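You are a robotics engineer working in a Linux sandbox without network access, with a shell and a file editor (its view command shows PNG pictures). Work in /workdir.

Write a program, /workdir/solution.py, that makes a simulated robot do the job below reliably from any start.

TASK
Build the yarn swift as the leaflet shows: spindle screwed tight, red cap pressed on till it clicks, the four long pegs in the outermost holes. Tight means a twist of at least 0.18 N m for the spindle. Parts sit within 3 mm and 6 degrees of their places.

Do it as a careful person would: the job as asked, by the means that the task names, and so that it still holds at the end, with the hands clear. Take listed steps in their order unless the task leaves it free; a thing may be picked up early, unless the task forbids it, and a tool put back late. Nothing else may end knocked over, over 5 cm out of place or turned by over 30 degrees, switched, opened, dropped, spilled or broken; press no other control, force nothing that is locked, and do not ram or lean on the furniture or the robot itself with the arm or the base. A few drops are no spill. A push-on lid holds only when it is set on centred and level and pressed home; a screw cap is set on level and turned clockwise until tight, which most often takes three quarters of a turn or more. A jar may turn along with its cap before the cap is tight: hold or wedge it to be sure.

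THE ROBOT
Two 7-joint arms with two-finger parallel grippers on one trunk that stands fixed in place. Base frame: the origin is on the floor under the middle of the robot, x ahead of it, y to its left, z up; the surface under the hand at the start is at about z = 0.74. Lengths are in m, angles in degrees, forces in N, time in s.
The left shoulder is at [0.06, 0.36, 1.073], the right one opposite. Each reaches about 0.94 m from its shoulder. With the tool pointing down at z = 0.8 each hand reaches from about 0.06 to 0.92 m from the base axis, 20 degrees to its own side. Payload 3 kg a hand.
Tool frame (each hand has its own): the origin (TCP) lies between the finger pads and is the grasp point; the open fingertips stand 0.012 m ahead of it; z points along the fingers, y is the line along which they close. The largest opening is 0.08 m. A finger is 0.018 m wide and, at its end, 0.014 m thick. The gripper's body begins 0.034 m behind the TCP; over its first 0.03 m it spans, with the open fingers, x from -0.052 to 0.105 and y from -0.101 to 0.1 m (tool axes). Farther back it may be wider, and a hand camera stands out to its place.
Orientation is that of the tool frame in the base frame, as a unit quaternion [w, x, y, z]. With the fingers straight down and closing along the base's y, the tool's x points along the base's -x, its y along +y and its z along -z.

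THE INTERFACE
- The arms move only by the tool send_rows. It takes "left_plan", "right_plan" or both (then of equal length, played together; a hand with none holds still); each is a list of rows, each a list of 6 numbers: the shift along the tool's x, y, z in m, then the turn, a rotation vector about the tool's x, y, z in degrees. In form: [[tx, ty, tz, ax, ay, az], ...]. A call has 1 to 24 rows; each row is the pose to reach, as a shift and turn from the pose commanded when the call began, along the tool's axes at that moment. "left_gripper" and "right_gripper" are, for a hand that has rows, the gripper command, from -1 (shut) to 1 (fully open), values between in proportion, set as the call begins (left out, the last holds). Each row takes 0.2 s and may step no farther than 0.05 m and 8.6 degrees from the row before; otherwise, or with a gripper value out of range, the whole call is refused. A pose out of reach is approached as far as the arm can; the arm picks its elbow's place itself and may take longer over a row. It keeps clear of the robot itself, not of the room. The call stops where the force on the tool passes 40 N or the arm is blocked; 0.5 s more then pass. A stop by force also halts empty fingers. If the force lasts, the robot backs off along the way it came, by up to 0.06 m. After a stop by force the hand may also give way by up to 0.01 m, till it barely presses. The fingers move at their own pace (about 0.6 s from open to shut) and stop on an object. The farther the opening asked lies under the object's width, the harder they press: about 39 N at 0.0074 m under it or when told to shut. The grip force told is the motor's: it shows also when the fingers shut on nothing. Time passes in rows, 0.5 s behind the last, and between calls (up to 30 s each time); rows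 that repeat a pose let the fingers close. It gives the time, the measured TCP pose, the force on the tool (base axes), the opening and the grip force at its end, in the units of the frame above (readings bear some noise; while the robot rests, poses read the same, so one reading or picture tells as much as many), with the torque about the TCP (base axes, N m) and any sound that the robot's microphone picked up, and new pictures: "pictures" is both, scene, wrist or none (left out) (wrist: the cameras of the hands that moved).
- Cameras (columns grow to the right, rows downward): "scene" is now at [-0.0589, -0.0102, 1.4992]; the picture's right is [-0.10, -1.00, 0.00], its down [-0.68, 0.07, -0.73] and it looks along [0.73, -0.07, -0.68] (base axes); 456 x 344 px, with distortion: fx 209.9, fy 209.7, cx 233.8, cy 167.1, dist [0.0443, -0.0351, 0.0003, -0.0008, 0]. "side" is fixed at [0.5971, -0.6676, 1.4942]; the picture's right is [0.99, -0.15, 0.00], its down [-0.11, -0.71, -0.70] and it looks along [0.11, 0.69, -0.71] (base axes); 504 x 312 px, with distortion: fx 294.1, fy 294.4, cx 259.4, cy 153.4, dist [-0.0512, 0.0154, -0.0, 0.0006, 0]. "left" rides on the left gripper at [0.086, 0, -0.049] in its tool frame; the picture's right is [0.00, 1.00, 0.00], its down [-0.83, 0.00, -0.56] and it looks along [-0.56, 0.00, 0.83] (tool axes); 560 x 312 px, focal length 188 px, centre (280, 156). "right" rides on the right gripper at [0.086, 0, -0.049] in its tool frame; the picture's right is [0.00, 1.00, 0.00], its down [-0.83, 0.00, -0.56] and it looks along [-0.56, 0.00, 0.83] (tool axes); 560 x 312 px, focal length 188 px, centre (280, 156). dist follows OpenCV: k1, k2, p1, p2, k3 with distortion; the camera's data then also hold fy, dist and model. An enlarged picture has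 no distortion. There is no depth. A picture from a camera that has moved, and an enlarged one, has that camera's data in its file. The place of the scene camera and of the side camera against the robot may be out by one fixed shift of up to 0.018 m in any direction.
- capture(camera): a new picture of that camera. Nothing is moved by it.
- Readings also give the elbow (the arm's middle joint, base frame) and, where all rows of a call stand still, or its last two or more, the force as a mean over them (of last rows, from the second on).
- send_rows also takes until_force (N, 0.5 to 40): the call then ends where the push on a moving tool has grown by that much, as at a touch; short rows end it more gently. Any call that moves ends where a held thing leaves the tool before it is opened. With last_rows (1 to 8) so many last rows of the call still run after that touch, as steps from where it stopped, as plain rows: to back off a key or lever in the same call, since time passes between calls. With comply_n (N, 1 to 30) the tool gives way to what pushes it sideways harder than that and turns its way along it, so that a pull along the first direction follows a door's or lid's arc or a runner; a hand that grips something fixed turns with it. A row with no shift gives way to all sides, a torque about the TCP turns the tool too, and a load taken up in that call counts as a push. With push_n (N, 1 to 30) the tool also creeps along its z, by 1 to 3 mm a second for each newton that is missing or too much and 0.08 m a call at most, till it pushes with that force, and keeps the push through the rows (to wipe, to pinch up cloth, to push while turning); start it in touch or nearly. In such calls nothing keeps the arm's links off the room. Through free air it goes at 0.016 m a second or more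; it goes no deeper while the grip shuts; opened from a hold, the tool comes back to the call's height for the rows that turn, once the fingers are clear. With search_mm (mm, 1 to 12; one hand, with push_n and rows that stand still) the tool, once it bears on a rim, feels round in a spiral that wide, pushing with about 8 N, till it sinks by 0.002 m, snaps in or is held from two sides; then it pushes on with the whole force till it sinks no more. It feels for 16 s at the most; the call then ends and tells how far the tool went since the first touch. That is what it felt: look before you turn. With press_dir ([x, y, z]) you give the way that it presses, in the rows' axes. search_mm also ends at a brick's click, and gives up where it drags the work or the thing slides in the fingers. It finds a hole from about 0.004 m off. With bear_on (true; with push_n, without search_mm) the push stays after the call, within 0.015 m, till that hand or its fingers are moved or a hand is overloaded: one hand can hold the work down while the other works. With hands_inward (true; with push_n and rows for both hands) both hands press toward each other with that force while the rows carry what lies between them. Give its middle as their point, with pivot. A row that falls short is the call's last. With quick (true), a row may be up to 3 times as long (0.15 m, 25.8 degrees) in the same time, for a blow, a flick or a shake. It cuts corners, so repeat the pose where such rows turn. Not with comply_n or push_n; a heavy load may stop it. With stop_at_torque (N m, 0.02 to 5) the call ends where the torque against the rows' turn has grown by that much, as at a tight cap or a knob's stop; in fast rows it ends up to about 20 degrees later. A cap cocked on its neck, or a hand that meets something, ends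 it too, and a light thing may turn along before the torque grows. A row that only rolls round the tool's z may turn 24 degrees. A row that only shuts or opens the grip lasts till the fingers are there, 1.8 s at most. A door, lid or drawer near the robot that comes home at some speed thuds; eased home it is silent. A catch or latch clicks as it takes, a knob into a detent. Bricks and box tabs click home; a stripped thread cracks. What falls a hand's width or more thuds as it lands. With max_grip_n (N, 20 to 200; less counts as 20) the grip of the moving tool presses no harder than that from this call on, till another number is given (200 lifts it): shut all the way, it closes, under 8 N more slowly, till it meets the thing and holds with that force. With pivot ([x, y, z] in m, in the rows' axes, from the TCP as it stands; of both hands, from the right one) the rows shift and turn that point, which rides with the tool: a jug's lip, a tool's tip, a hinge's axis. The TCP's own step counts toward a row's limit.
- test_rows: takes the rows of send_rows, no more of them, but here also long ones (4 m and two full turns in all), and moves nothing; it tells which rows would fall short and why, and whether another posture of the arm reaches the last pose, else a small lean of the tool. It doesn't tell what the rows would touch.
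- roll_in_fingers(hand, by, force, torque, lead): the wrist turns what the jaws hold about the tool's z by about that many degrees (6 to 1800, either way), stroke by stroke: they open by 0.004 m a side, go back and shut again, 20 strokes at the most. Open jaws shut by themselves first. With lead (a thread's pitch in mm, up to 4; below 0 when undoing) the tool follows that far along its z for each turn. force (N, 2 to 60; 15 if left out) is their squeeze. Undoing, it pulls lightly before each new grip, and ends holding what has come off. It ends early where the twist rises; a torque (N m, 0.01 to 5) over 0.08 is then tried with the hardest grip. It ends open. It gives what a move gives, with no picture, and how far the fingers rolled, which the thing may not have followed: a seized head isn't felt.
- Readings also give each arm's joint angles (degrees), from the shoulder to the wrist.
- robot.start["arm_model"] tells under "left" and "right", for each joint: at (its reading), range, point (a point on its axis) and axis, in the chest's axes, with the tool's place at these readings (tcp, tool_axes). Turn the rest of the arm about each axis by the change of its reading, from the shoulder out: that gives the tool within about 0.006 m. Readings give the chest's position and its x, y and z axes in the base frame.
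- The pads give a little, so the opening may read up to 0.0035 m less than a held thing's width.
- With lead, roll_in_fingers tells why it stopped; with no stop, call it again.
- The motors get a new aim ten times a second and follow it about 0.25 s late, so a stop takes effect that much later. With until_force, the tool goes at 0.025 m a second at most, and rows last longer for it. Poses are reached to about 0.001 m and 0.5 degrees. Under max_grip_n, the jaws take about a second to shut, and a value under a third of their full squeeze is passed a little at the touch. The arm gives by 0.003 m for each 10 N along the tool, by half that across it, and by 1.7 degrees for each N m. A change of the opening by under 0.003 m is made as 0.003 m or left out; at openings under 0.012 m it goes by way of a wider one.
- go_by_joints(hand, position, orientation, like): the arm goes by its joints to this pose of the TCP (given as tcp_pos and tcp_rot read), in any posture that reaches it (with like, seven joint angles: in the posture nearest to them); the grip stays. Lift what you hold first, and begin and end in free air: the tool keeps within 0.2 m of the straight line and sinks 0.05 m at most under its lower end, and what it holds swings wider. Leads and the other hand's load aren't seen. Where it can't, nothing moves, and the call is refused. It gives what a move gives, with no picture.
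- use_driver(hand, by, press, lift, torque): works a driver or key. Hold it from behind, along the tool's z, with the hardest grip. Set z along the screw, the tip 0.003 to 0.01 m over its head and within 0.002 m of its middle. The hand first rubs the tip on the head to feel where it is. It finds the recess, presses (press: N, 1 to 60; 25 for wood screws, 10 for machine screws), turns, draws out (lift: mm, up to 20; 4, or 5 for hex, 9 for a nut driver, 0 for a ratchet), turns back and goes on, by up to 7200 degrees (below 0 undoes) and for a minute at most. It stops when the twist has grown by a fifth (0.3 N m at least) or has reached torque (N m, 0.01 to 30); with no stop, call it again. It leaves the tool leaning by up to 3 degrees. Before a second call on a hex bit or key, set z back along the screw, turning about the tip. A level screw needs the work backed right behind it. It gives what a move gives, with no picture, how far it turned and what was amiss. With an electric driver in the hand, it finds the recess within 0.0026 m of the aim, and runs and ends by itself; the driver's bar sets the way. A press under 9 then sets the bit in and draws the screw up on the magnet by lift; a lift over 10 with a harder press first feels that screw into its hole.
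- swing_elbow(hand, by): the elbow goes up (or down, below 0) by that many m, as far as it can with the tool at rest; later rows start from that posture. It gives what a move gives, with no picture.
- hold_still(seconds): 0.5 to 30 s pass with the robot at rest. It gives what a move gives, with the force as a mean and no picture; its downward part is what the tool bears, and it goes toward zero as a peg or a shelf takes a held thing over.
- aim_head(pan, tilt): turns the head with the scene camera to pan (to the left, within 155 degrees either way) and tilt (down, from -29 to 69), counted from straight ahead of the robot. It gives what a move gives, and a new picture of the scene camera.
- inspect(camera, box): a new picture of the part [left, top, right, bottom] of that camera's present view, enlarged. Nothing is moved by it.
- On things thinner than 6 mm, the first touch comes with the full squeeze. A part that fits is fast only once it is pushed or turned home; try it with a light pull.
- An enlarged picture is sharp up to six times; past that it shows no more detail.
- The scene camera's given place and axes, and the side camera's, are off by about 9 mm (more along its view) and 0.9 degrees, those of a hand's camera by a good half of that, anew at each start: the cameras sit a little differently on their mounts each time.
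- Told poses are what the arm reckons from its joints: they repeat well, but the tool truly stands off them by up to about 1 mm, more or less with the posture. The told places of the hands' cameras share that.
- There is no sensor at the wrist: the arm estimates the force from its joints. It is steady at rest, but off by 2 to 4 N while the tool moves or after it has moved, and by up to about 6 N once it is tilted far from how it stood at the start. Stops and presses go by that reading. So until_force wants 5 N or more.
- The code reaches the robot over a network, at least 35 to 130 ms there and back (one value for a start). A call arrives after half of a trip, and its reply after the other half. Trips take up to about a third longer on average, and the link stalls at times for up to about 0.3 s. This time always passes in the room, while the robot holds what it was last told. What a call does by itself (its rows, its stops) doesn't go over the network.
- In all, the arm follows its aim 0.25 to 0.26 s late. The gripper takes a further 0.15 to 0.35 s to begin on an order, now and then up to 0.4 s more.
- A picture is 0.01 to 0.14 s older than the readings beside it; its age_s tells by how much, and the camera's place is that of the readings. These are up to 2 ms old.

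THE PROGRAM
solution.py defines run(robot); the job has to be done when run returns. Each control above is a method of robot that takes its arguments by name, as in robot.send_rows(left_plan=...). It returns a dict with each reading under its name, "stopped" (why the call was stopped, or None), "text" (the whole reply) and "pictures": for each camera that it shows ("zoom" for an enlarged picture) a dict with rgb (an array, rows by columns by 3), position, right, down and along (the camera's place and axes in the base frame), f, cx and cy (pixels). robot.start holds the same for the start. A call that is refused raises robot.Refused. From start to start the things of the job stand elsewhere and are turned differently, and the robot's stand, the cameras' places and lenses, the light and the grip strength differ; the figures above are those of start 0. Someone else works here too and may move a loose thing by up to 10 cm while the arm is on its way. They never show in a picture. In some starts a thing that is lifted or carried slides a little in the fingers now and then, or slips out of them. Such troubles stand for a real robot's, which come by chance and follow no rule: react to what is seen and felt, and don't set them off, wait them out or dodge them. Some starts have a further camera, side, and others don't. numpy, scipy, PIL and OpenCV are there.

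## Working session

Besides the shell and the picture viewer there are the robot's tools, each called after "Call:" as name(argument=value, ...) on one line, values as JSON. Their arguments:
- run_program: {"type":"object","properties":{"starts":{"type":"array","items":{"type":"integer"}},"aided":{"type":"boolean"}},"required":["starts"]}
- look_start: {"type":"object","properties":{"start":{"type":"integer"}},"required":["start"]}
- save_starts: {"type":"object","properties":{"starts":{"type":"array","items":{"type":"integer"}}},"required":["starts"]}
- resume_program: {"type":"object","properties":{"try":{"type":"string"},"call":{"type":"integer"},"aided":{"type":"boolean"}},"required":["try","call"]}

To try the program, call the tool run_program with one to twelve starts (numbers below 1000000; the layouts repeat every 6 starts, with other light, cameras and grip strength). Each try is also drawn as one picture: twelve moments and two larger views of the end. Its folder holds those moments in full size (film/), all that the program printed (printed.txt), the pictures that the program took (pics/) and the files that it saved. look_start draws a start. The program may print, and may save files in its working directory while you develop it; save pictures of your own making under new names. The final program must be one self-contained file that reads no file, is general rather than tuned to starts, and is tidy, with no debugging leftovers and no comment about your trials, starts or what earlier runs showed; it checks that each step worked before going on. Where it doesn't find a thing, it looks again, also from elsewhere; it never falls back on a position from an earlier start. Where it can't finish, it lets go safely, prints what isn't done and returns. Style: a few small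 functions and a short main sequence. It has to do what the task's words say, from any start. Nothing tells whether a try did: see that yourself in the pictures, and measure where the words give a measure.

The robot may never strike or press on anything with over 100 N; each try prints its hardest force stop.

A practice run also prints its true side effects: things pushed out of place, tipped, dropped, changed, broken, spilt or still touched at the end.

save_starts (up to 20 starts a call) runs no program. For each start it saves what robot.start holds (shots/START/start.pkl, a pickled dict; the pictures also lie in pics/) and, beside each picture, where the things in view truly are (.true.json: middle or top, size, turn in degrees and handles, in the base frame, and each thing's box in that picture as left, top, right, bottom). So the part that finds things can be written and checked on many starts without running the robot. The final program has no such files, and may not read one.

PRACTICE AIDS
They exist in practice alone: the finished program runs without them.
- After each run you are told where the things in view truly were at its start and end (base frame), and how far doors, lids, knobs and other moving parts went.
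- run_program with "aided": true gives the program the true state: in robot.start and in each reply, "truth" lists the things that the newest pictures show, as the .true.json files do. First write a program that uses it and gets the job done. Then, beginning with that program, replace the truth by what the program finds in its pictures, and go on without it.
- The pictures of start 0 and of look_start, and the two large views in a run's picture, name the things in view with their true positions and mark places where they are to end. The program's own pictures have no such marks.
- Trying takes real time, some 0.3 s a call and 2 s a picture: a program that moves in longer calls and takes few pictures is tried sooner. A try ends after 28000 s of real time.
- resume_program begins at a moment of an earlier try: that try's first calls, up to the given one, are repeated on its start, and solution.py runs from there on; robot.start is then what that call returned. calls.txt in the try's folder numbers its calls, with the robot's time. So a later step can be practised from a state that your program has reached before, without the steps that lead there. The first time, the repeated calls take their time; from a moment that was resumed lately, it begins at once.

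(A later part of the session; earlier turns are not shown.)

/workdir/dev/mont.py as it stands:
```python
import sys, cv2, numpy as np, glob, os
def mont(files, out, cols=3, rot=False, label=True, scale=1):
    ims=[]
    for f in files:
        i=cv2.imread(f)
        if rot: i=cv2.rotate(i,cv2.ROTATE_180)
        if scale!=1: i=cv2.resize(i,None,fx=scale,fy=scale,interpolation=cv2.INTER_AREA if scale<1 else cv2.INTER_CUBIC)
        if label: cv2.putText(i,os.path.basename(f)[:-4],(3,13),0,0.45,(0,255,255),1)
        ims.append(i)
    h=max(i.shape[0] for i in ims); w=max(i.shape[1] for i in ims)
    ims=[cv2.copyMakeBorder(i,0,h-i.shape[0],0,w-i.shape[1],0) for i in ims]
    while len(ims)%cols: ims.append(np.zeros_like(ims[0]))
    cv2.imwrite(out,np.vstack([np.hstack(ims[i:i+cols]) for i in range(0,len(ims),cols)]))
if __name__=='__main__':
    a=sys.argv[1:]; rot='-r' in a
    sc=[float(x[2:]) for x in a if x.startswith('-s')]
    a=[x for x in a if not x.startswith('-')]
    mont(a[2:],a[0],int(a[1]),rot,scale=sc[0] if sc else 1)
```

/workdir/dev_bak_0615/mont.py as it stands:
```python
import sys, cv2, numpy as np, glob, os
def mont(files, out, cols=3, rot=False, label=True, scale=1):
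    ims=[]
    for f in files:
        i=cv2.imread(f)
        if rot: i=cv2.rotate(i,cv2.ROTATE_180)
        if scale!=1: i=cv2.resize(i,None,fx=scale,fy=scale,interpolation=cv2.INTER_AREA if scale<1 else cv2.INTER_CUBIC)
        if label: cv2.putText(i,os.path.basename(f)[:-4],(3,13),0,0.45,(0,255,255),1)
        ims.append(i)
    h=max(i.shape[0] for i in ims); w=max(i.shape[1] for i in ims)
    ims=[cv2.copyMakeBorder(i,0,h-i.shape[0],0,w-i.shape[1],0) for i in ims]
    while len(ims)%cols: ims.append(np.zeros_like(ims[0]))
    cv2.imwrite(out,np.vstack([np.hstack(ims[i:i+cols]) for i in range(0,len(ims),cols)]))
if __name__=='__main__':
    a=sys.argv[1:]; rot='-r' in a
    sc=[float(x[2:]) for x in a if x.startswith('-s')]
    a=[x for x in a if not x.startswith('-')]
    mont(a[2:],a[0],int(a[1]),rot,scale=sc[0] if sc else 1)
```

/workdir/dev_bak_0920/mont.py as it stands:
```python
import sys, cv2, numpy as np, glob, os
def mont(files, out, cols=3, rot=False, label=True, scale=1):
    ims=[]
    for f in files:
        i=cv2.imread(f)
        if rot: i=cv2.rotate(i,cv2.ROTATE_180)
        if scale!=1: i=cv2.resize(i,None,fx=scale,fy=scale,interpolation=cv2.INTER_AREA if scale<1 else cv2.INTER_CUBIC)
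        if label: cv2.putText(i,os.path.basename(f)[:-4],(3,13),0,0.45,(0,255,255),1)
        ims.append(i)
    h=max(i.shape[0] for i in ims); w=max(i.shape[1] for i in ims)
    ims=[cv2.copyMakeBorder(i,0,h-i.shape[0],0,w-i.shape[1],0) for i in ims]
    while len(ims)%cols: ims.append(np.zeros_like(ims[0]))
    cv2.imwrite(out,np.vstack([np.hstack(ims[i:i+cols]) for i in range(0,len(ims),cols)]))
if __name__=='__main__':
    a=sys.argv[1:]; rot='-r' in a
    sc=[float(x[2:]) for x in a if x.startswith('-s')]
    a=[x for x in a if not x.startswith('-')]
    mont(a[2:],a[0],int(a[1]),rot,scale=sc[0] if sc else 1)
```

Call:
resume_program(try="053_start4", call=56)

```text
start 4: the program ran to its end; ended at 100 s after 3 calls; force stops 0; side effects: swift foot is still touched; picture: runs/054_start4/film.png
truly, at the start (base frame, m): swift foot middle [0.823, -0.053, 0.75], turned -99.0 degrees; cross foot middle [0.89, 0.205, 0.75], turned 1.0 degrees; spacer ring middle [0.846, -0.272, 0.777], turned -96.0 degrees; bearing washer middle [0.84, -0.336, 0.774], turned -96.0 degrees; top washer middle [0.834, -0.391, 0.774], turned -96.0 degrees; dark swift arm middle [0.68, -0.06, 0.748], turned -90.0 degrees; pale swift arm middle [0.622, -0.028, 0.748], turned -93.0 degrees; skein peg middle [0.66, 0.312, 0.798], turned -91.0 degrees; skein peg middle [0.705, 0.311, 0.798], turned -91.0 degrees; skein peg middle [0.75, 0.31, 0.798], turned -91.0 degrees; skein peg middle [0.795, 0.309, 0.798], turned -91.0 degrees; yarn end peg middle [0.615, 0.312, 0.773], turned -91.0 degrees; spindle middle [0.775, -0.279, 0.786], turned -96.0 degrees; spindle cap middle [0.767, -0.359, 0.776], turned -96.0 degrees; peg holder middle [0.705, 0.311,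 0.75], turned -91.0 degrees; parts board middle [0.806, -0.323, 0.758], turned -96.0 degrees
truly, at the end (base frame, m): swift foot middle [0.823, -0.053, 0.75], turned -99.0 degrees; cross foot middle [0.89, 0.205, 0.75], turned 1.0 degrees; spacer ring middle [0.846, -0.272, 0.777], turned -96.0 degrees; bearing washer middle [0.84, -0.336, 0.774], turned -96.0 degrees; top washer middle [0.834, -0.391, 0.774], turned -96.0 degrees; dark swift arm middle [0.636, -0.44, 0.748], turned -90.0 degrees; pale swift arm middle [0.571, -0.44, 0.748], turned -90.0 degrees; skein peg middle [0.66, 0.312, 0.798], turned -91.0 degrees; skein peg middle [0.705, 0.311, 0.798], turned -91.0 degrees; skein peg middle [0.75, 0.31, 0.798], turned -91.0 degrees; skein peg middle [0.795, 0.309, 0.798], turned -91.0 degrees; yarn end peg middle [0.615, 0.312, 0.773], turned -91.0 degrees; spindle middle [0.775, -0.279, 0.786], turned -96.0 degrees; spindle cap middle [0.767, -0.359, 0.776], turned -96.0 degrees; parts board middle [0.806, -0.323, 0.758], turned -96.0 degrees; leaflet middle [1.055, -0.084, 0.873], turned -85.0 degrees
[ 0.8185 -0.0876  0.758 ] 140.71658164532676 -278.7731707358603 [ 2.5 -0.3  7.8] [-0.53, 0.2, 0.59] [0.378, -0.2901, 1.1039] 0.0518
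```

```bash
cd /workdir && python dev/mont.py pics/a.png 2 runs/054_start4/[abc].png
```

```text
(no output)
```

View /workdir/pics/a.png

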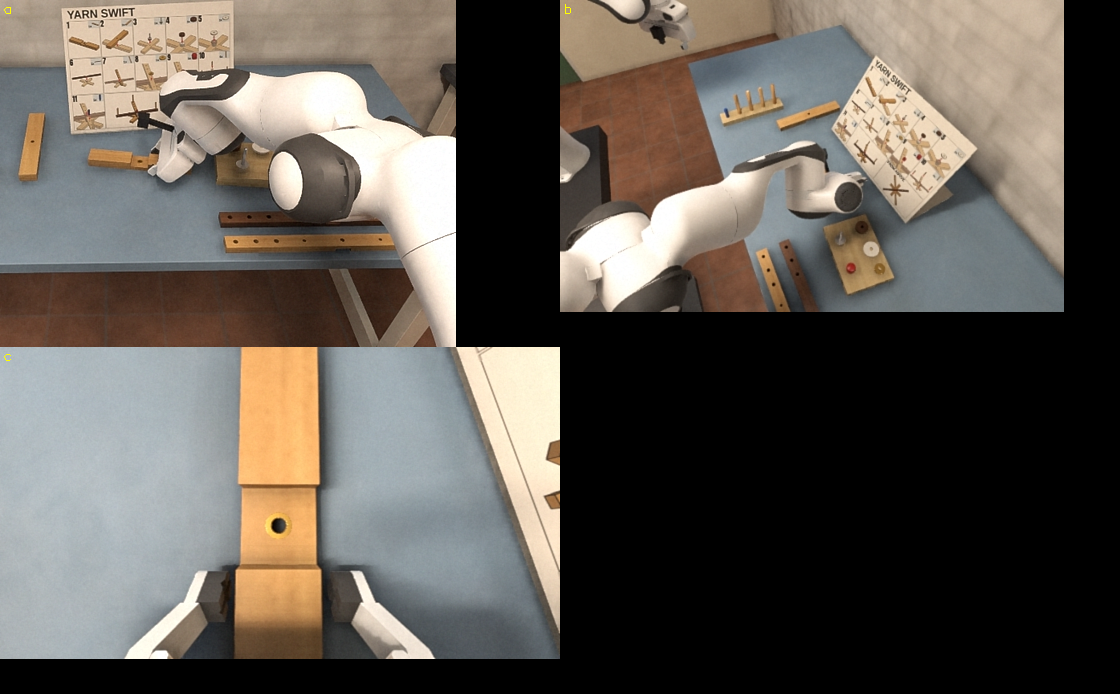

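```bash
cd /workdir; ls dev; wc -l dev/[a-g]_*.py; cat dev/a_head.py dev/b_vision.py
```

```text
a_head.py
b_vision.py
base.py
c_kit.py
d_hand.py
dbg.py
e_bench.py
ed.py
f_steps.py
fing.pkl
g_main.py
kin.py
m1.py
m2.py
m3.py
m4.py
m5.py
m6.py
m7.py
mk.sh
mont.py
mounts.pkl
off.py
p.sh
q.sh
s.sh
show2.py
showlog.py
stats.py
t_a.py
t_b.py
t_cal.py
t_cal2.py
t_cal3.py
t_cap.py
t_col.py
t_dim.py
t_fing.py
t_fing2.py
t_fit.py
t_held.py
t_ik.py
t_ik2.py
t_peg.py
t_reach.py
t_surv.py
vis.py
   93 dev/a_head.py
  276 dev/b_vision.py
   88 dev/c_kit.py
  196 dev/d_hand.py
  348 dev/e_bench.py
  419 dev/f_steps.py
   59 dev/g_main.py
 1479 total
from contextlib import suppress

import cv2
import numpy as np
from scipy.linalg import eigh
from scipy.ndimage import maximum_filter
from scipy.optimize import least_squares
from scipy.spatial.transform import Rotation

MM = 0.001
TABLE = 0.74
X, Y, Z = np.eye(3)
CAMERA = np.array([0.086, 0, -0.049])
CAMERA_AXES = np.array([[0, -0.8273, -0.5618], [1, 0, 0], [0, -0.5618, 0.8273]])


class Trouble(Exception):
    """A step did not work."""


class Lost(Trouble):
    """A thing is not where it was last seen."""

    def __init__(self, thing, how):
        super().__init__(f"the {thing.name} {how}")
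        thing.whole.astray = True


# ---------------------------------------------------------------- geometry

def vec(*a):
    return np.array(a, float)


def norm(v):
    return float(np.linalg.norm(v))


def turn(rotvec):
    return Rotation.from_rotvec(rotvec, degrees=True).as_matrix()


def rotvec(R):
    return Rotation.from_matrix(R).as_rotvec(degrees=True)


def wrap(angle, period=360):
    return (angle + period / 2) % period - period / 2


def heading(v):
    return float(np.degrees(np.arctan2(v[1], v[0])))


def towards(yaw):
    return turn(Z * yaw)[:, 0]


def tool(side, tilt=0):
    """Fingers down and the camera towards the heading `side`; tilt raises the camera."""
    return turn(Z * (side + 180)) @ turn(Y * (180 + tilt))


class Pose:
    def __init__(self, p, R=np.eye(3)):
        self.p, self.R = np.array(p, float), R

    def __mul__(self, other):
        return Pose(self.p + self.R @ other.p, self.R @ other.R)

    def __call__(self, points):
        return np.asarray(points, float) @ self.R.T + self.p

    def inverse(self):
        return Pose(-self.R.T @ self.p, self.R.T)

    def moved(self, shift, spin=(0, 0, 0)):
        return Pose(self.p + shift, turn(spin) @ self.R)

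    def swung(self, spin, pivot):
        return Pose(pivot + turn(spin) @ (self.p - pivot), turn(spin) @ self.R)

    @property
    def yaw(self):
        return heading(self.R[:, 0])

    @property
    def lean(self):
        return float(np.degrees(np.arccos(np.clip(self.R[2, 2], -1, 1))))


def flat(x, y, z, yaw=0):
    return Pose((x, y, z), turn(Z * yaw))


# ---------------------------------------------------------------- outlines
# An outline is a function of the eye's place. It gives points on the edges
# that can be seen from there, each with its edge's direction, in mm.

def line(a, b, spacing=3):
    a, b = vec(*a), vec(*b)
    n = max(3, round(norm(b - a) / spacing))
    points = a + (np.arange(n)[:, None] + 0.5) / n * (b - a)
    return np.c_[points, np.tile((b - a) / norm(b - a), (n, 1))]


def circle(r, z, x=0, facing=None):
    a = np.linspace(0, 2 * np.pi, round(18 + 2 * r), endpoint=False)
    c, s = np.cos(a), np.sin(a)
    edge = np.c_[x + r * c, r * s, z + 0 * a, -s, c, 0 * a]
    return edge if facing is None else edge[c * facing[0] + s * facing[1] > r]


def flanks(r, z0, z1, eye):
    """The two lines along which an upright cylinder meets its background."""
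    d = norm(eye[:2])
    if d < 2 * r:
        return np.zeros((0, 6))
    ends = [r * towards(heading(eye) + s * np.degrees(np.arccos(r / d))) for s in (1, -1)]
    return np.vstack([line(e + z0 * Z, e + z1 * Z, 1.5) for e in ends])


def hidden(points, eye, low, high):
    """Which points lie behind a box."""
    ray = points - eye + 1e-12
    a, b = (low - eye) / ray, (high - eye) / ray
    enter, leave = np.minimum(a, b).max(-1), np.maximum(a, b).min(-1)
    return (enter < leave) & (enter < 1) & (leave > 0)


def bar(length, width, height, holes=(), notch=0):
    """A bar along x that stands on z = 0; notch is 1 if its lap is cut from above, -1 from below."""
    l, w, n = length / 2, width / 2, width / 2 + 0.3

    def outline(eye):
        edges = [circle(r, height / 2 if notch > 0 and x == 0 else height, x) for x, r in holes]
        for s in (1, -1):
            edges.append(line((s * l, -w, height), (s * l, w, height), 2))
            if s * eye[0] > l:
                edges.append(line((s * l, -w, 0), (s * l, w, 0)))
            if notch > 0:
                edges.append(line((s * n, -w, height), (s * n, w, height), 2))
            for z, cut in [(height, notch > 0)] + [(0, notch < 0)] * int(s * eye[1] > w):
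                edges += [line((t * n * cut, s * w, z), (t * l, s * w, z)) for t in (1, -1)]
                if cut:
                    edges.append(line((-n, s * w, height / 2), (n, s * w, height / 2)))
        edges = np.vstack(edges)
        corners = np.sort(vec((n + 0.3, 0.3 - w, 0.3), (l - 0.3, w - 0.3, height - 0.3)) * (np.sign(eye[0]), 1, 1), 0)
        return edges[~hidden(edges[:, :3], eye, *corners)]
    return outline


def ring(r, height, bore=4.22):
    return lambda eye: np.vstack([circle(r, height), circle(bore, height), circle(r, 0, facing=eye)])


def turned(*profile):
    """A solid of revolution about z, given by (radius, height) from the bottom up."""
    r, z = np.array([(0, profile[0][1]), *profile, (0, profile[-1][1])], float).T
    slopes = np.arctan2(-np.diff(r), np.diff(z))

    def outline(eye):
        edges, away = [], max(norm(eye[:2]), 1e-6)
        for i in range(1, len(slopes)):
            rim = circle(r[i], z[i])
            outward = rim[:, :2] @ eye[:2] / r[i] - r[i]
            a, b = (np.cos(s) * outward + np.sin(s) * (eye[2] - z[i]) > 0 for s in slopes[i - 1:i + 1])
            edges.append(rim[(a != b) | (a & (abs(slopes[i] - slopes[i - 1]) > 0.9))])
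            cosine = (r[i] - np.tan(slopes[i]) * (eye[2] - z[i])) / away
            for s in (1, -1) if abs(cosine) < 1 else ():
                out = towards(heading(eye) + s * np.degrees(np.arccos(cosine)))
                edges.append(line(out * r[i] + Z * z[i], out * r[i + 1] + Z * z[i + 1], 2))
        edges = np.vstack(edges)
        rays = edges[:, None, :3] + np.arange(1, 50)[:, None] / 50 * (eye - edges[:, None, :3]) * 100 / norm(eye)
        inside = np.hypot(rays[..., 0], rays[..., 1]) < np.interp(rays[..., 2], z, r) - 0.2
        return edges[~inside.any(1)]
    return outline


def with_shaft(outline, z0, z1):
    """An outline with the spindle's shaft standing out of it."""
    return lambda eye: np.vstack([outline(eye), flanks(4, z0, z1 - 2.5, eye), circle(2.5, z1)])


def collar(eye):
    top = circle(14.55, 34)
    top = top[~hidden(top[:, :3], eye, vec(-3.7, -3.7, 34.1), vec(3.7, 3.7, 79))]
    return np.vstack([top, circle(14.8, 18, facing=eye)])


def fingers(opening):
    """The sharp edges of both fingertips, in the tool's frame."""
    ends = [((7.85, 12.5, 10.5), (7.85, 1, 10.5)), ((8.72, 9.46, 8), (8.85, 9.42, -5)),
            ((8.8, 14.35, 8), (8.8, 14.43, -5)), ((-8.97, 7.5, -5.36), (-8.97, 1, -5.28)),
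            ((8, 8.05, -5.85), (-8, 8.03, -5.81)), ((9, 16.43, -7), (10, 22.9, -18.3)),
            ((-9, 8.2, -6.1), (-9.15, 9.65, -8.95))]
    one = np.vstack([line(a, b, 0.7) for a, b in ends]) + vec(0, opening / 2 / MM, 0, 0, 0, 0)
    return lambda eye: np.vstack([one, one * vec(1, -1, 1, 1, -1, 1)])


# ---------------------------------------------------------------- pictures

class Picture:
    """A hand camera's picture, with the boxes (pose, low and high corner) that hide things in it."""

    def __init__(self, data, tcp, mount, screens=()):
        self.rgb = data["rgb"].astype(np.float32)
        self.f, self.centre = data["f"], vec(data["cx"], data["cy"]) - 0.5
        self.tcp, self.screens = tcp, list(screens)
        self.camera = tcp * mount
        self.blurred = {}

    def pixels(self, points):
        d = (points - self.camera.p) @ self.camera.R
        return d[..., :2] / np.maximum(d[..., 2:], MM) * self.f + self.centre

    def sample(self, pixels, blur=0.7):
        blur = round(blur, 1)
        if blur not in self.blurred:
            self.blurred[blur] = cv2.GaussianBlur(self.rgb, (0, 0), blur)
        pixels = pixels.astype(np.float32)
        return cv2.remap(self.blurred[blur], pixels[..., 0], pixels[..., 1], cv2.INTER_LINEAR,
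                         borderMode=cv2.BORDER_REPLICATE)

    def shows(self, points):
        u = self.pixels(points)
        seen = np.all((u > 3) & (u < np.array(self.rgb.shape[1::-1]) - 4), axis=-1)
        for pose, low, high in self.screens:
            seen &= ~hidden(pose.inverse()(points), pose.inverse()(self.camera.p), low, high)
        return seen

    def trace(self, outline, pose):
        """The outline's points in view (in the part's frame), their pixels and their normals."""
        edges = outline(pose.inverse()(self.camera.p) / MM)
        edges = edges[self.shows(pose(edges[:, :3] * MM))]
        points = edges[:, :3] * MM
        u = self.pixels(pose(points))
        t = self.pixels(pose(points + edges[:, 3:] * 0.1 * MM)) - u
        t /= np.linalg.norm(t, axis=1, keepdims=True) + 1e-12
        return points, u, np.c_[t[:, 1], -t[:, 0]]

    def edges(self, u, n, reach):
        """For each pixel, the likeliest edge along its normal, and whether there is one."""
        k = np.arange(-reach - 1.5, reach + 1.6, 0.5)
        across = u[:, None] + n[:, None] * k[:, None]
        along = np.c_[n[:, 1], -n[:, 0]][:, None]
        profile = sum(self.sample(across + along * o) for o in (-1, 0, 1)) / 3
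        g, k = np.linalg.norm(profile[:, 4:] - profile[:, :-4], axis=2), k[3:-3]
        peaks = (g[:, 1:-1] >= g[:, 2:]) & (g[:, 1:-1] >= g[:, :-2]) & (g[:, 1:-1] > 7)
        j = np.argmax(peaks * np.sqrt(g[:, 1:-1]) * np.exp(-0.5 * (k / reach) ** 2), axis=1)
        a, b, c = (g[np.arange(len(u)), j + i] for i in range(3))
        offset = k[j] + 0.25 * (a - c) / np.minimum(a - 2 * b + c, -1e-6)
        return u + n * offset[:, None], peaks.any(1)

    def per_mm(self, point):
        return self.f * MM / max((point - self.camera.p) @ self.camera.R[:, 2], 0.03)


def grid(half, step):
    n = int(np.ceil(half / step))
    return np.arange(-n, n + 1) * step


def scan(picture, outline, pose, half, swing=0, axes=(X, Y), pivot=None, count=1):
    """The poses, within half (mm) and swing (degrees) in the axes' plane, whose outlines lie on most edges."""
    points = pose(picture.trace(outline, pose)[0])
    if len(points) < 12:
        return [pose]
    pivot, scale = points.mean(0) if pivot is None else pivot, picture.per_mm(points.mean(0))
    step = max(0.5, half / 14, 1 / scale)
    span, arc = max(1.0, step * scale), np.degrees(step * MM / np.linalg.norm(points - pivot, axis=1).mean())
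    shifts = np.dstack(np.meshgrid(grid(half, step), grid(half, step))) @ np.array(axes) * MM
    poses = [pose.swung(np.cross(*axes) * angle, pivot) for angle in grid(swing, arc)]
    scores = np.zeros((len(poses), *shifts.shape[:2]))
    for score, swung in zip(scores, poses):
        points, _, n = picture.trace(outline, swung)
        if len(points) >= 12:
            u = picture.pixels(swung(points) + shifts.reshape(-1, 1, 3))
            g = picture.sample(u + n * span, span * 0.6) - picture.sample(u - n * span, span * 0.6)
            g = np.linalg.norm(g, axis=2)
            weights = (n @ np.linalg.inv(n.T @ n + len(n) / 20 * np.eye(2)) * n).sum(1)
            score.flat = (g / (g + 25)) @ weights
    peaks = sorted(zip(*np.nonzero(scores == maximum_filter(scores, 3))), key=lambda peak: -scores[peak])
    found = [poses[k].moved(shifts[i, j]) for k, i, j in peaks[:count]]
    if half > 15:
        return [scan(picture, outline, p, 2 * step, min(swing, 2 * arc), axes, pivot)[0] for p in found]
    return found


def match(picture, outline, pose, reach):
    """The outline's points in view, the edges found near them, their normals, and whether each was found."""
    points, u, n = picture.trace(outline, pose)
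    found, ok = picture.edges(u, n, reach) if len(points) else (u, np.zeros(0, bool))
    return points, found, n, ok


def fit(picture, outline, pose, spread, prior=None):
    """Lays the outline on the picture's edges; spread is how far (mm, degrees) the pose may be from the prior.
    Gives the pose and the share of the outline that lies on edges, in the direction where it is least."""
    prior, scale = prior or pose, picture.per_mm(pose.p)
    x = np.r_[(pose.p - prior.p) / MM, rotvec(pose.R @ prior.R.T)]

    def misfit(x):
        return ((picture.pixels(prior.moved(x[:3] * MM, x[3:])(points)) - found) * n).sum(1)

    def errors(x):
        e = misfit(x)[ok]
        return np.r_[np.sign(e) * np.sqrt(np.log1p((e * 4 / least) ** 2)), 2 * x / spread]

    for mm, least in ((1.2, 3), (0.6, 2), (0.3, 1.5), (0.3, 1.5)):
        points, found, n, ok = match(picture, outline, prior.moved(x[:3] * MM, x[3:]), max(least, mm * scale))
        x = least_squares(errors, x, method="lm", max_nfev=120).x
    hits = n[ok & (abs(misfit(x)) < max(1, 0.3 * scale))]
    DBG['old'] = len(hits) / max(30, len(n))  # DEBUG
    share = eigh(hits.T @ hits, n.T @ n + np.eye(2), eigvals_only=True)[0]
    return prior.moved(x[:3] * MM, x[3:]), share * min(1, len(n) / 30)


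def best_fit(picture, outline, guesses, spread, prior=None):
    return max((fit(picture, outline, guess, vec(*spread), prior) for guess in guesses), key=lambda found: found[1])


# ---------------------------------------------------------------- the table from above

CELL = 3 * MM
CELLS = np.stack(np.meshgrid(np.arange(0.42, 1.04, CELL), np.arange(-0.75, 0.75, CELL), indexing="ij"), -1)
# Each colour's log(red / green), log(green / blue) and log brightness, less those of the table.
COLOURS = [("table", (0, 0, 0)), ("table", (0.03, 0.03, -0.5)), ("white", (0.14, 0.07, 0.3)),
           ("pale", (0.24, 0.29, 0.15)), ("pale", (0.32, 0.42, 0.1)), ("dark", (0.45, 0.28, -0.47)),
           ("brass", (0.39, 0.77, -0.41)), ("red", (1.2, 0.13, -0.6)), ("blue", (-0.25, -0.48, -0.4))]


def top_view(pictures, z, colours):
    """For each cell at height z, the share of the pictures that show one of the colours there."""
    points = np.dstack([CELLS, np.full(CELLS.shape[:2], z)])
    votes, views = np.zeros((2,) + CELLS.shape[:2], np.float32)
    wanted = np.array([name in colours for name, _ in COLOURS])
    for picture in pictures:
        seen = picture.shows(points)
        r, g, b = np.log(picture.sample(picture.pixels(points), 0.5) + 5).transpose(2, 0, 1)
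        tint = np.dstack([r - g, g - b, (r + g + b) / 3])
        tint -= np.median(tint[seen & (CELLS[..., 0] > 0.56)], axis=0)
        gaps = [(((tint - c) * vec(1, 1, 0.4)) ** 2).sum(2) for _, c in COLOURS]
        votes += seen & wanted[np.argmin(gaps, axis=0)]
        views += seen
    return votes / np.maximum(views, 1)


def stencil(length, width, yaw, is_round):
    """A kernel that gives 1 on a patch of this shape with another colour all round it."""
    k = grid(length / 2 + 0.025, CELL)
    u, v = np.abs(np.tensordot(turn(-Z * yaw)[:2, :2], np.meshgrid(k, k, indexing="ij"), 1))
    out = np.hypot(u, v) - width / 2 if is_round else np.maximum(u - length / 2, v - width / 2)
    inside, band = out < 0, (out > 3 * MM) & (out < 12 * MM)
    return (inside / inside.sum() - band / band.sum()).astype(np.float32)


def patches(view, length, width, is_round, count=4):
    """The likeliest patches of a shape in a top view, as (score, x, y, yaw)."""
    yaws = [0] if is_round else np.arange(0, 180, np.clip(0.8 / length, 2, 10))
    scores = np.array([cv2.filter2D(view, -1, stencil(length, width, a, is_round)) for a in yaws])
    best, found = scores.max(0), []
    for _ in range(count):
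        i, j = np.unravel_index(best.argmax(), best.shape)
        yaw = yaws[scores[:, i, j].argmax()]
        found.append((float(best[i, j]), *CELLS[i, j], yaw))
        near = np.abs((CELLS - CELLS[i, j]) @ turn(Z * yaw)[:2, :2])
        best[(near[..., 0] < length * 0.7) & (near[..., 1] < width)] = -1
    return found
```

```bash
cd /workdir; cat dev/c_kit.py dev/d_hand.py
```

```text
# ---------------------------------------------------------------- the kit

class Thing:
    """A part or a tray. Its origin is the middle of its underside; sizes are given in mm."""

    def __init__(self, name, size, colours, outline, tray=None, slot=None, blocks=None):
        self.name, self.colours, self.outline, self.tray = name, colours, outline, tray
        self.size = vec(*size) * MM
        self.is_round = size[0] == size[1]
        self.slot = None if slot is None else Pose(vec(*slot) * MM)
        self.blocks = np.array(blocks or [(size[0] / 2, size[1] / 2, 0, size[2])]) * MM
        self.hull = np.vstack([self.surface(*block) for block in self.blocks])
        self.play = 2 if size[2] > 4 * size[0] and not blocks else 0.2
        self.whole = self
        self.pose = self.seat = None
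        self.built = self.astray = False

    def surface(self, l, w, z0, z1):
        if self.is_round:
            rim = circle(l / MM, 0)[::3, :2] * MM
        else:
            rim = np.array([(x, y) for x in np.linspace(-l, l, int(l / 0.005)) for y in (-w, w)])
        return np.array([(x, y, z) for x, y in rim for z in np.linspace(z0, z1, 2 + int((z1 - z0) / 0.025))])

    @property
    def middle(self):
        return self.pose(Z * self.size[2] / 2)

    def gaps(self, points):
        """For each block, how far the points lie beside it and over it."""
        x, y, z = self.pose.inverse()(points).T
        return [(np.hypot(x, y) - l if self.is_round else np.maximum(abs(x) - l, abs(y) - w), z - top)
                for l, w, _, top in self.blocks]

    def distance(self, points):
        """How far the points keep from the thing and from the space under it."""
        return min(np.maximum(beside, over).min() for beside, over in self.gaps(points))

    def laid(self, point, yaw, lean=0):
        """Its pose when it rests on the table with its middle over the point."""
        R = turn(Z * yaw) @ turn(Y * lean)
        return Pose(point - vec(*R[:2, 2] * self.size[2] / 2, (self.hull @ R[2]).min()), R)

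    def levelled(self, pose, point=None, spin=0):
        """The pose set level on the table: where it is, or at another point and turned."""
        point = vec(*pose(Z * self.size[2] / 2)[:2], TABLE) if point is None else point
        return self.laid(point, heading(pose.R[:, 1]) - 90 + spin, 90 * round(pose.lean / 90))

    def rests(self, place):
        """The ways in which it may lie at a place on the table."""
        if not self.is_round or self.size[2] < self.size[0] / 2:
            return [place]
        if self.size[2] > 2 * self.size[0]:
            return [self.laid(place.p, place.yaw + yaw, 90) for yaw in (0, 180)]
        return [place, self.laid(place.p, 0, 180)] + [self.laid(place.p, yaw, 90) for yaw in range(0, 360, 20)]

    def screens(self, margin):
        return [(self.pose, vec(-l, -w, z0) - margin, vec(l, w, z1) + margin) for l, w, z0, z1 in self.blocks]


PEG_HOLES = [(s * r, 4.75) for s in (1, -1) for r in (130, 170, 210)]
ANY = ("white", "pale", "dark", "brass", "red")


class Kit:
    def __init__(self):
        pale = ("pale",)
        self.board = Thing("parts board", (190, 130, 24), ANY, bar(190, 130, 24))
        self.holder = Thing("peg holder", (230, 50, 20), pale, bar(230, 50, 20))
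        self.foot = Thing("swift foot", (240, 40, 20), pale, bar(240, 40, 20, [(0, 4.2), (0, 7)], 1))
        self.cross = Thing("cross foot", (240, 40, 20), pale, bar(240, 40, 20, [(0, 4.5)], -1))
        self.dark = Thing("dark arm", (460, 30, 16), ("dark",), bar(460, 30, 16, PEG_HOLES + [(0, 4.2)], 1))
        self.pale = Thing("pale arm", (460, 30, 16), pale,
                          bar(460, 30, 16, PEG_HOLES + [(0, 4.2), (75, 3.4), (-75, 3.4)], -1))
        self.spindle = Thing("spindle", (8, 8, 80), ("white",), with_shaft(collar, 34, 79.5), self.board,
                             (-40, -35, 6), [(4, 4, 0, 80), (15, 15, 18, 34)])
        self.spacer = Thing("spacer ring", (36, 36, 10), ("dark",), ring(18, 10), self.board, (-55, 35, 32))
        self.bearing = Thing("bearing washer", (42, 42, 5), ("white",), ring(21, 5), self.board, (10, 35, 32))
        self.washer = Thing("top washer", (28, 28, 5), ("brass",), ring(14, 5), self.board, (65, 35, 32))
        self.cap = Thing("red cap", (26, 26, 24), ("red",), turned((12, 0), (12, 9.5), (12.9, 15), (11, 21), (5.5, 24)), self.board, (40, -35, 24))
        self.pegs = [Thing(f"skein peg {i + 1}", (14, 14, 104), pale, turned((3, 0), (4.5, 1.5), (4.5, 14), (7, 14), (6.95, 100.2), (4, 104.4)), self.holder, (x, 0, 6.3))
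                     for i, x in enumerate((-45, 0, 45, 90))]
        self.blue = Thing("yarn end peg", (13, 13, 54), ("blue",), turned((2, 0), (3, 1), (3, 14), (6.5, 14), (6.5, 50.6), (3.7, 54.2)), self.holder, (-90, 0, 6.3))
        self.rotor = [self.dark, self.pale, *self.pegs, self.blue]
        self.things = [self.board, self.holder, self.foot, self.cross, self.dark, self.pale, self.spindle,
                       self.spacer, self.bearing, self.washer, self.cap, *self.pegs, self.blue]


# ---------------------------------------------------------------- hands

def shell(x0, x1, w, z0, z1):
    """Points on the face and the sides of a box."""
    xs, ys = np.linspace(x0, x1, 5), np.linspace(-w, w, 2 + w // 5)
    return [(x, y, z) for z in np.linspace(z0, z1, 3) for x in xs for y in ys if z == z0 or x in (x0, x1) or abs(y) == w]


BODY = np.array(shell(-24, 24, 103, -33, -110) + shell(-55, -24, 21, -43, -88) + shell(73, 117, 21, -46, -92))


def gripper_hull(opening):
    """Points on the fingers and on the gripper's body, in the tool's frame."""
    w = opening / 2 / MM
    tips = [(x, w + y, z) for x, z in ((-9, -5), (9, -5), (-9, 9), (9, 9), (-6, 12), (6, 12), (0, 12))
            for y in (0, 7, 14.5)]
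    shanks = [(x, w + y, z) for x in (-10, 10) for y, z in ((16, -7), (23, -18), (32, -30))]
    half = np.array(tips + shanks)
    return np.vstack([half, half * (1, -1, 1), BODY]) * MM


class Hand:
    def __init__(self, robot, name, reading, sounds):
        self.robot, self.name, self.reading, self.sounds = robot, name, reading, sounds
        self.sign = 1 if name == "left" else -1
        self.shoulder = vec(0.06, 0.36 * self.sign, 1.073)
        self.mount, self.calibrated = Pose(CAMERA, CAMERA_AXES), False
        self.load = self.grasp = self.origin = None

    def call(self, control, **arguments):
        reply = getattr(self.robot, control)(**arguments)
        self.reading.update(reply)
        self.sounds += [line for line in reply["text"].splitlines() if line.startswith("heard")]
        if self.load:
            self.load.pose = self.pose * self.grasp
            if "left the tool" in (reply.get("stopped") or ""):
                part, self.load = self.load, None
                raise Lost(part, "slipped out of the fingers")
        return reply

    @property
    def pose(self):
        w, x, y, z = self.reading[self.name + "_tcp_rot"]
        return Pose(self.reading[self.name + "_tcp_pos"], Rotation.from_quat([x, y, z, w]).as_matrix())

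    @property
    def force(self):
        return vec(*self.reading[self.name + "_wrist_force"])

    @property
    def opening(self):
        return self.reading[self.name + "_opening"]

    def mid_side(self, pose):
        """The camera's heading with the wrist in the middle of its range."""
        return heading(pose((0, 0, -0.2)) - self.shoulder) + 135 * self.sign

    def side(self, pose):
        """The camera's heading, counted so that the wrist turns through its own range."""
        middle = self.mid_side(pose)
        return middle + wrap(heading(pose.R[:, 1]) + 90 - middle)

    def reaches(self, pose):
        arm = (pose((0, 0, -0.207)) - self.shoulder) @ pose.R
        return (np.hypot(arm[2], norm(arm[:2]) - 0.088) < 0.708 and norm(arm[:2]) > 0.34
                and abs(self.side(pose) - self.mid_side(pose)) < 156)

    def path(self, start, goal, step=0.04, spin=7.5):
        a, b = self.side(start), self.side(goal)
        first = turn(-Z * a) @ start.R
        rest = rotvec(turn(-Z * b) @ goal.R @ first.T)
        n = int(max(norm(goal.p - start.p) / step, (abs(b - a) + norm(rest)) / spin)) + 1
        return [Pose(start.p + f * (goal.p - start.p), turn(Z * (a + f * (b - a))) @ turn(f * rest) @ first)
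                for f in np.arange(1, n + 1) / n]

    def follow(self, poses, width=None, **options):
        if width is not None:
            options[self.name + "_gripper"] = float(np.clip(width / 0.04 - 1, -1, 1))
        for chunk in np.array_split(poses, (len(poses) - 1) // 24 + 1):
            steps = [self.pose.inverse() * pose for pose in chunk]
            options[self.name + "_plan"] = [np.r_[s.p, rotvec(s.R)].tolist() for s in steps]
            reply = self.call("send_rows", **options)
            if not reply["stopped"] and "out of reach" in reply["text"]:
                reply["stopped"] = "out of reach"
            if reply["stopped"]:
                break
        return reply

    def move(self, *goals, step=0.04, spin=7.5, **options):
        poses = [self.pose]
        for goal in goals:
            poses += self.path(poses[-1], goal, step, spin) + [goal]
        reply = self.follow(poses[1:], **options)
        if "left the tool" in (reply["stopped"] or ""):
            return self.move(goals[-1], step=step, spin=spin, **options)
        return reply

    def rise(self, height, **options):
        return self.move(self.pose.moved(Z * height), **options)

    def jaws(self, width):
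        return self.follow([self.pose] * 5, width)

    def relax(self):
        """Gives way until the tool no longer pushes."""
        for _ in range(5):
            if norm(self.force) < 3.5:
                break
            self.move(self.pose.moved(self.force * vec(0.2, 0.2, 0.35) * MM))

    def feel_load(self):
        if not -4 * MM < self.opening - self.load.size[1] < 2 * MM:
            part, self.load = self.load, None
            self.jaws(self.opening + 0.012)
            raise Lost(part, "is not in the fingers")

    def carry(self, *goals, **options):
        """Moves so that the load comes to the goals."""
        return self.move(*(goal * self.grasp.inverse() for goal in goals), **options)

    def ease(self, seat, edges, stop=0):
        """Feels the load down to `stop` over its seat, in small steps past the edges at these heights;
        where it bears, it tries again a little to the side. Gives whether it got there."""
        self.carry(seat.moved(Z * (edges[0] + 2.5 * MM)), step=2 * MM, until_force=8)
        free, tries = self.force[2], 0
        log = []  # DEBUG
        for _ in range(80):
            height, bears = self.load.pose.p[2] - seat.p[2], self.force[2] - free > 4.5 + 0.3 * tries
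            log.append("%.1f:%.0f%s" % (height / MM, self.force[2] - free, "*" * int(bears)))  # DEBUG
            tries += bears
            if height < stop + (3 if bears else 0.8) * MM or tries > 12:
                break
            step = 1.5 if bears else -0.8 if any(abs(height - edge) < 3 * MM for edge in edges) else -2
            aside = 0.3 * np.sqrt(tries)
            shift = Z * max(stop, height + step * MM) + towards(137 * tries) * aside * MM
            self.carry(seat.moved(shift, Z * aside * (-1) ** tries))
        print("   eased", tries, *log)  # DEBUG
        return height < stop + 3 * MM

    def straighten(self):
        """Brings the elbow back over the shoulder where it has wandered; the hand has to be in free air."""
        joints = vec(*self.reading[self.name + "_joint angles"])
        if abs(joints[2]) > 25:
            with suppress(self.robot.Refused):
                self.call("go_by_joints", hand=self.name, position=self.reading[self.name + "_tcp_pos"],
                          orientation=self.reading[self.name + "_tcp_rot"], like=list(joints * (0, 0, 0, 1, 0, 1, 1)))

    def press(self, force, spin=0, rows=3, **options):
        """Pushes straight down, and turns clockwise about the vertical meanwhile."""
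        poses = [self.pose.moved(0, -Z * spin * (k + 1) / rows) for k in range(rows)]
        return self.follow(poses, push_n=force, press_dir=(-self.pose.R[2]).tolist(), **options)

    def screens(self):
        """The fingers and the gripper's body, as boxes."""
        w = self.opening / 2
        boxes = [((-0.01, w - 0.5 * MM, -0.008), (0.01, w + 0.016, 0.0125)),
                 ((-0.012, w + 0.006, -0.02), (0.012, w + 0.026, -0.005)),
                 ((-0.016, w + 0.006, -0.06), (0.016, w + 0.05, -0.018)),
                 ((-0.024, 0, -0.11), (0.024, 0.103, -0.032))]
        return [(self.pose * Pose((0, 0, 0), np.diag([1, s, 1])), vec(*low), vec(*high))
                for low, high in boxes for s in (1, -1)]

    def picture(self, points=None, margin=0.01):
        """A new picture, enlarged so that it holds the points with a margin."""
        box = np.array([0, 0, 560, 312])
        if points is not None:
            d = (self.pose * self.mount).inverse()(np.reshape(points, (-1, 3)))
            d[:, 2] = np.maximum(d[:, 2], 0.03)
            u, pad = d[:, :2] / d[:, 2:] * 188 + (280, 156), margin * 188 / d[:, 2:]
            low, high = np.maximum((u - pad).min(0), 0), np.minimum((u + pad).max(0), (560, 312))
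            half = np.clip(((high - low) / (560, 312)).max(), 0.2, 1) * vec(280, 156)
            middle = np.clip((low + high) / 2, half, (560, 312) - half)
            box = np.r_[middle - half, middle + half].round().astype(int)
        if box[2] - box[0] > 500:
            data = self.call("capture", camera=self.name)["pictures"][self.name]
        else:
            data = self.call("inspect", camera=self.name, box=box.tolist())["pictures"]["zoom"]
        return Picture(data, self.pose, self.mount, self.screens())

    def calibrate(self):
        """Finds how the camera sits on the gripper from where it sees the open fingers."""
        outline = fingers(self.opening)
        tcp, ray = self.pose, self.pose.R @ CAMERA / norm(CAMERA)
        for margin, half in ((0.025, 18), (0.006, 2)):
            picture = self.picture(tcp(outline(None)[:, :3] * MM), margin)
            picture.screens = []
            axes = (tcp.R[:, 1], np.cross(tcp.R[:, 1], ray))
            guesses = [scan(picture, outline, tcp.moved(ray * d * MM), half, 0, axes)[0] for d in grid(half - 2, 2)]
            seen, quality = best_fit(picture, outline, guesses, (30, 30, 30, 1, 1, 1), tcp)
            print("   calibrate %.2f" % quality)  # DEBUG
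            if quality < 0.55:
                raise Trouble(f"the {self.name} camera does not see its fingers")
            self.mount = seen.inverse() * picture.camera
        self.calibrated = True
```

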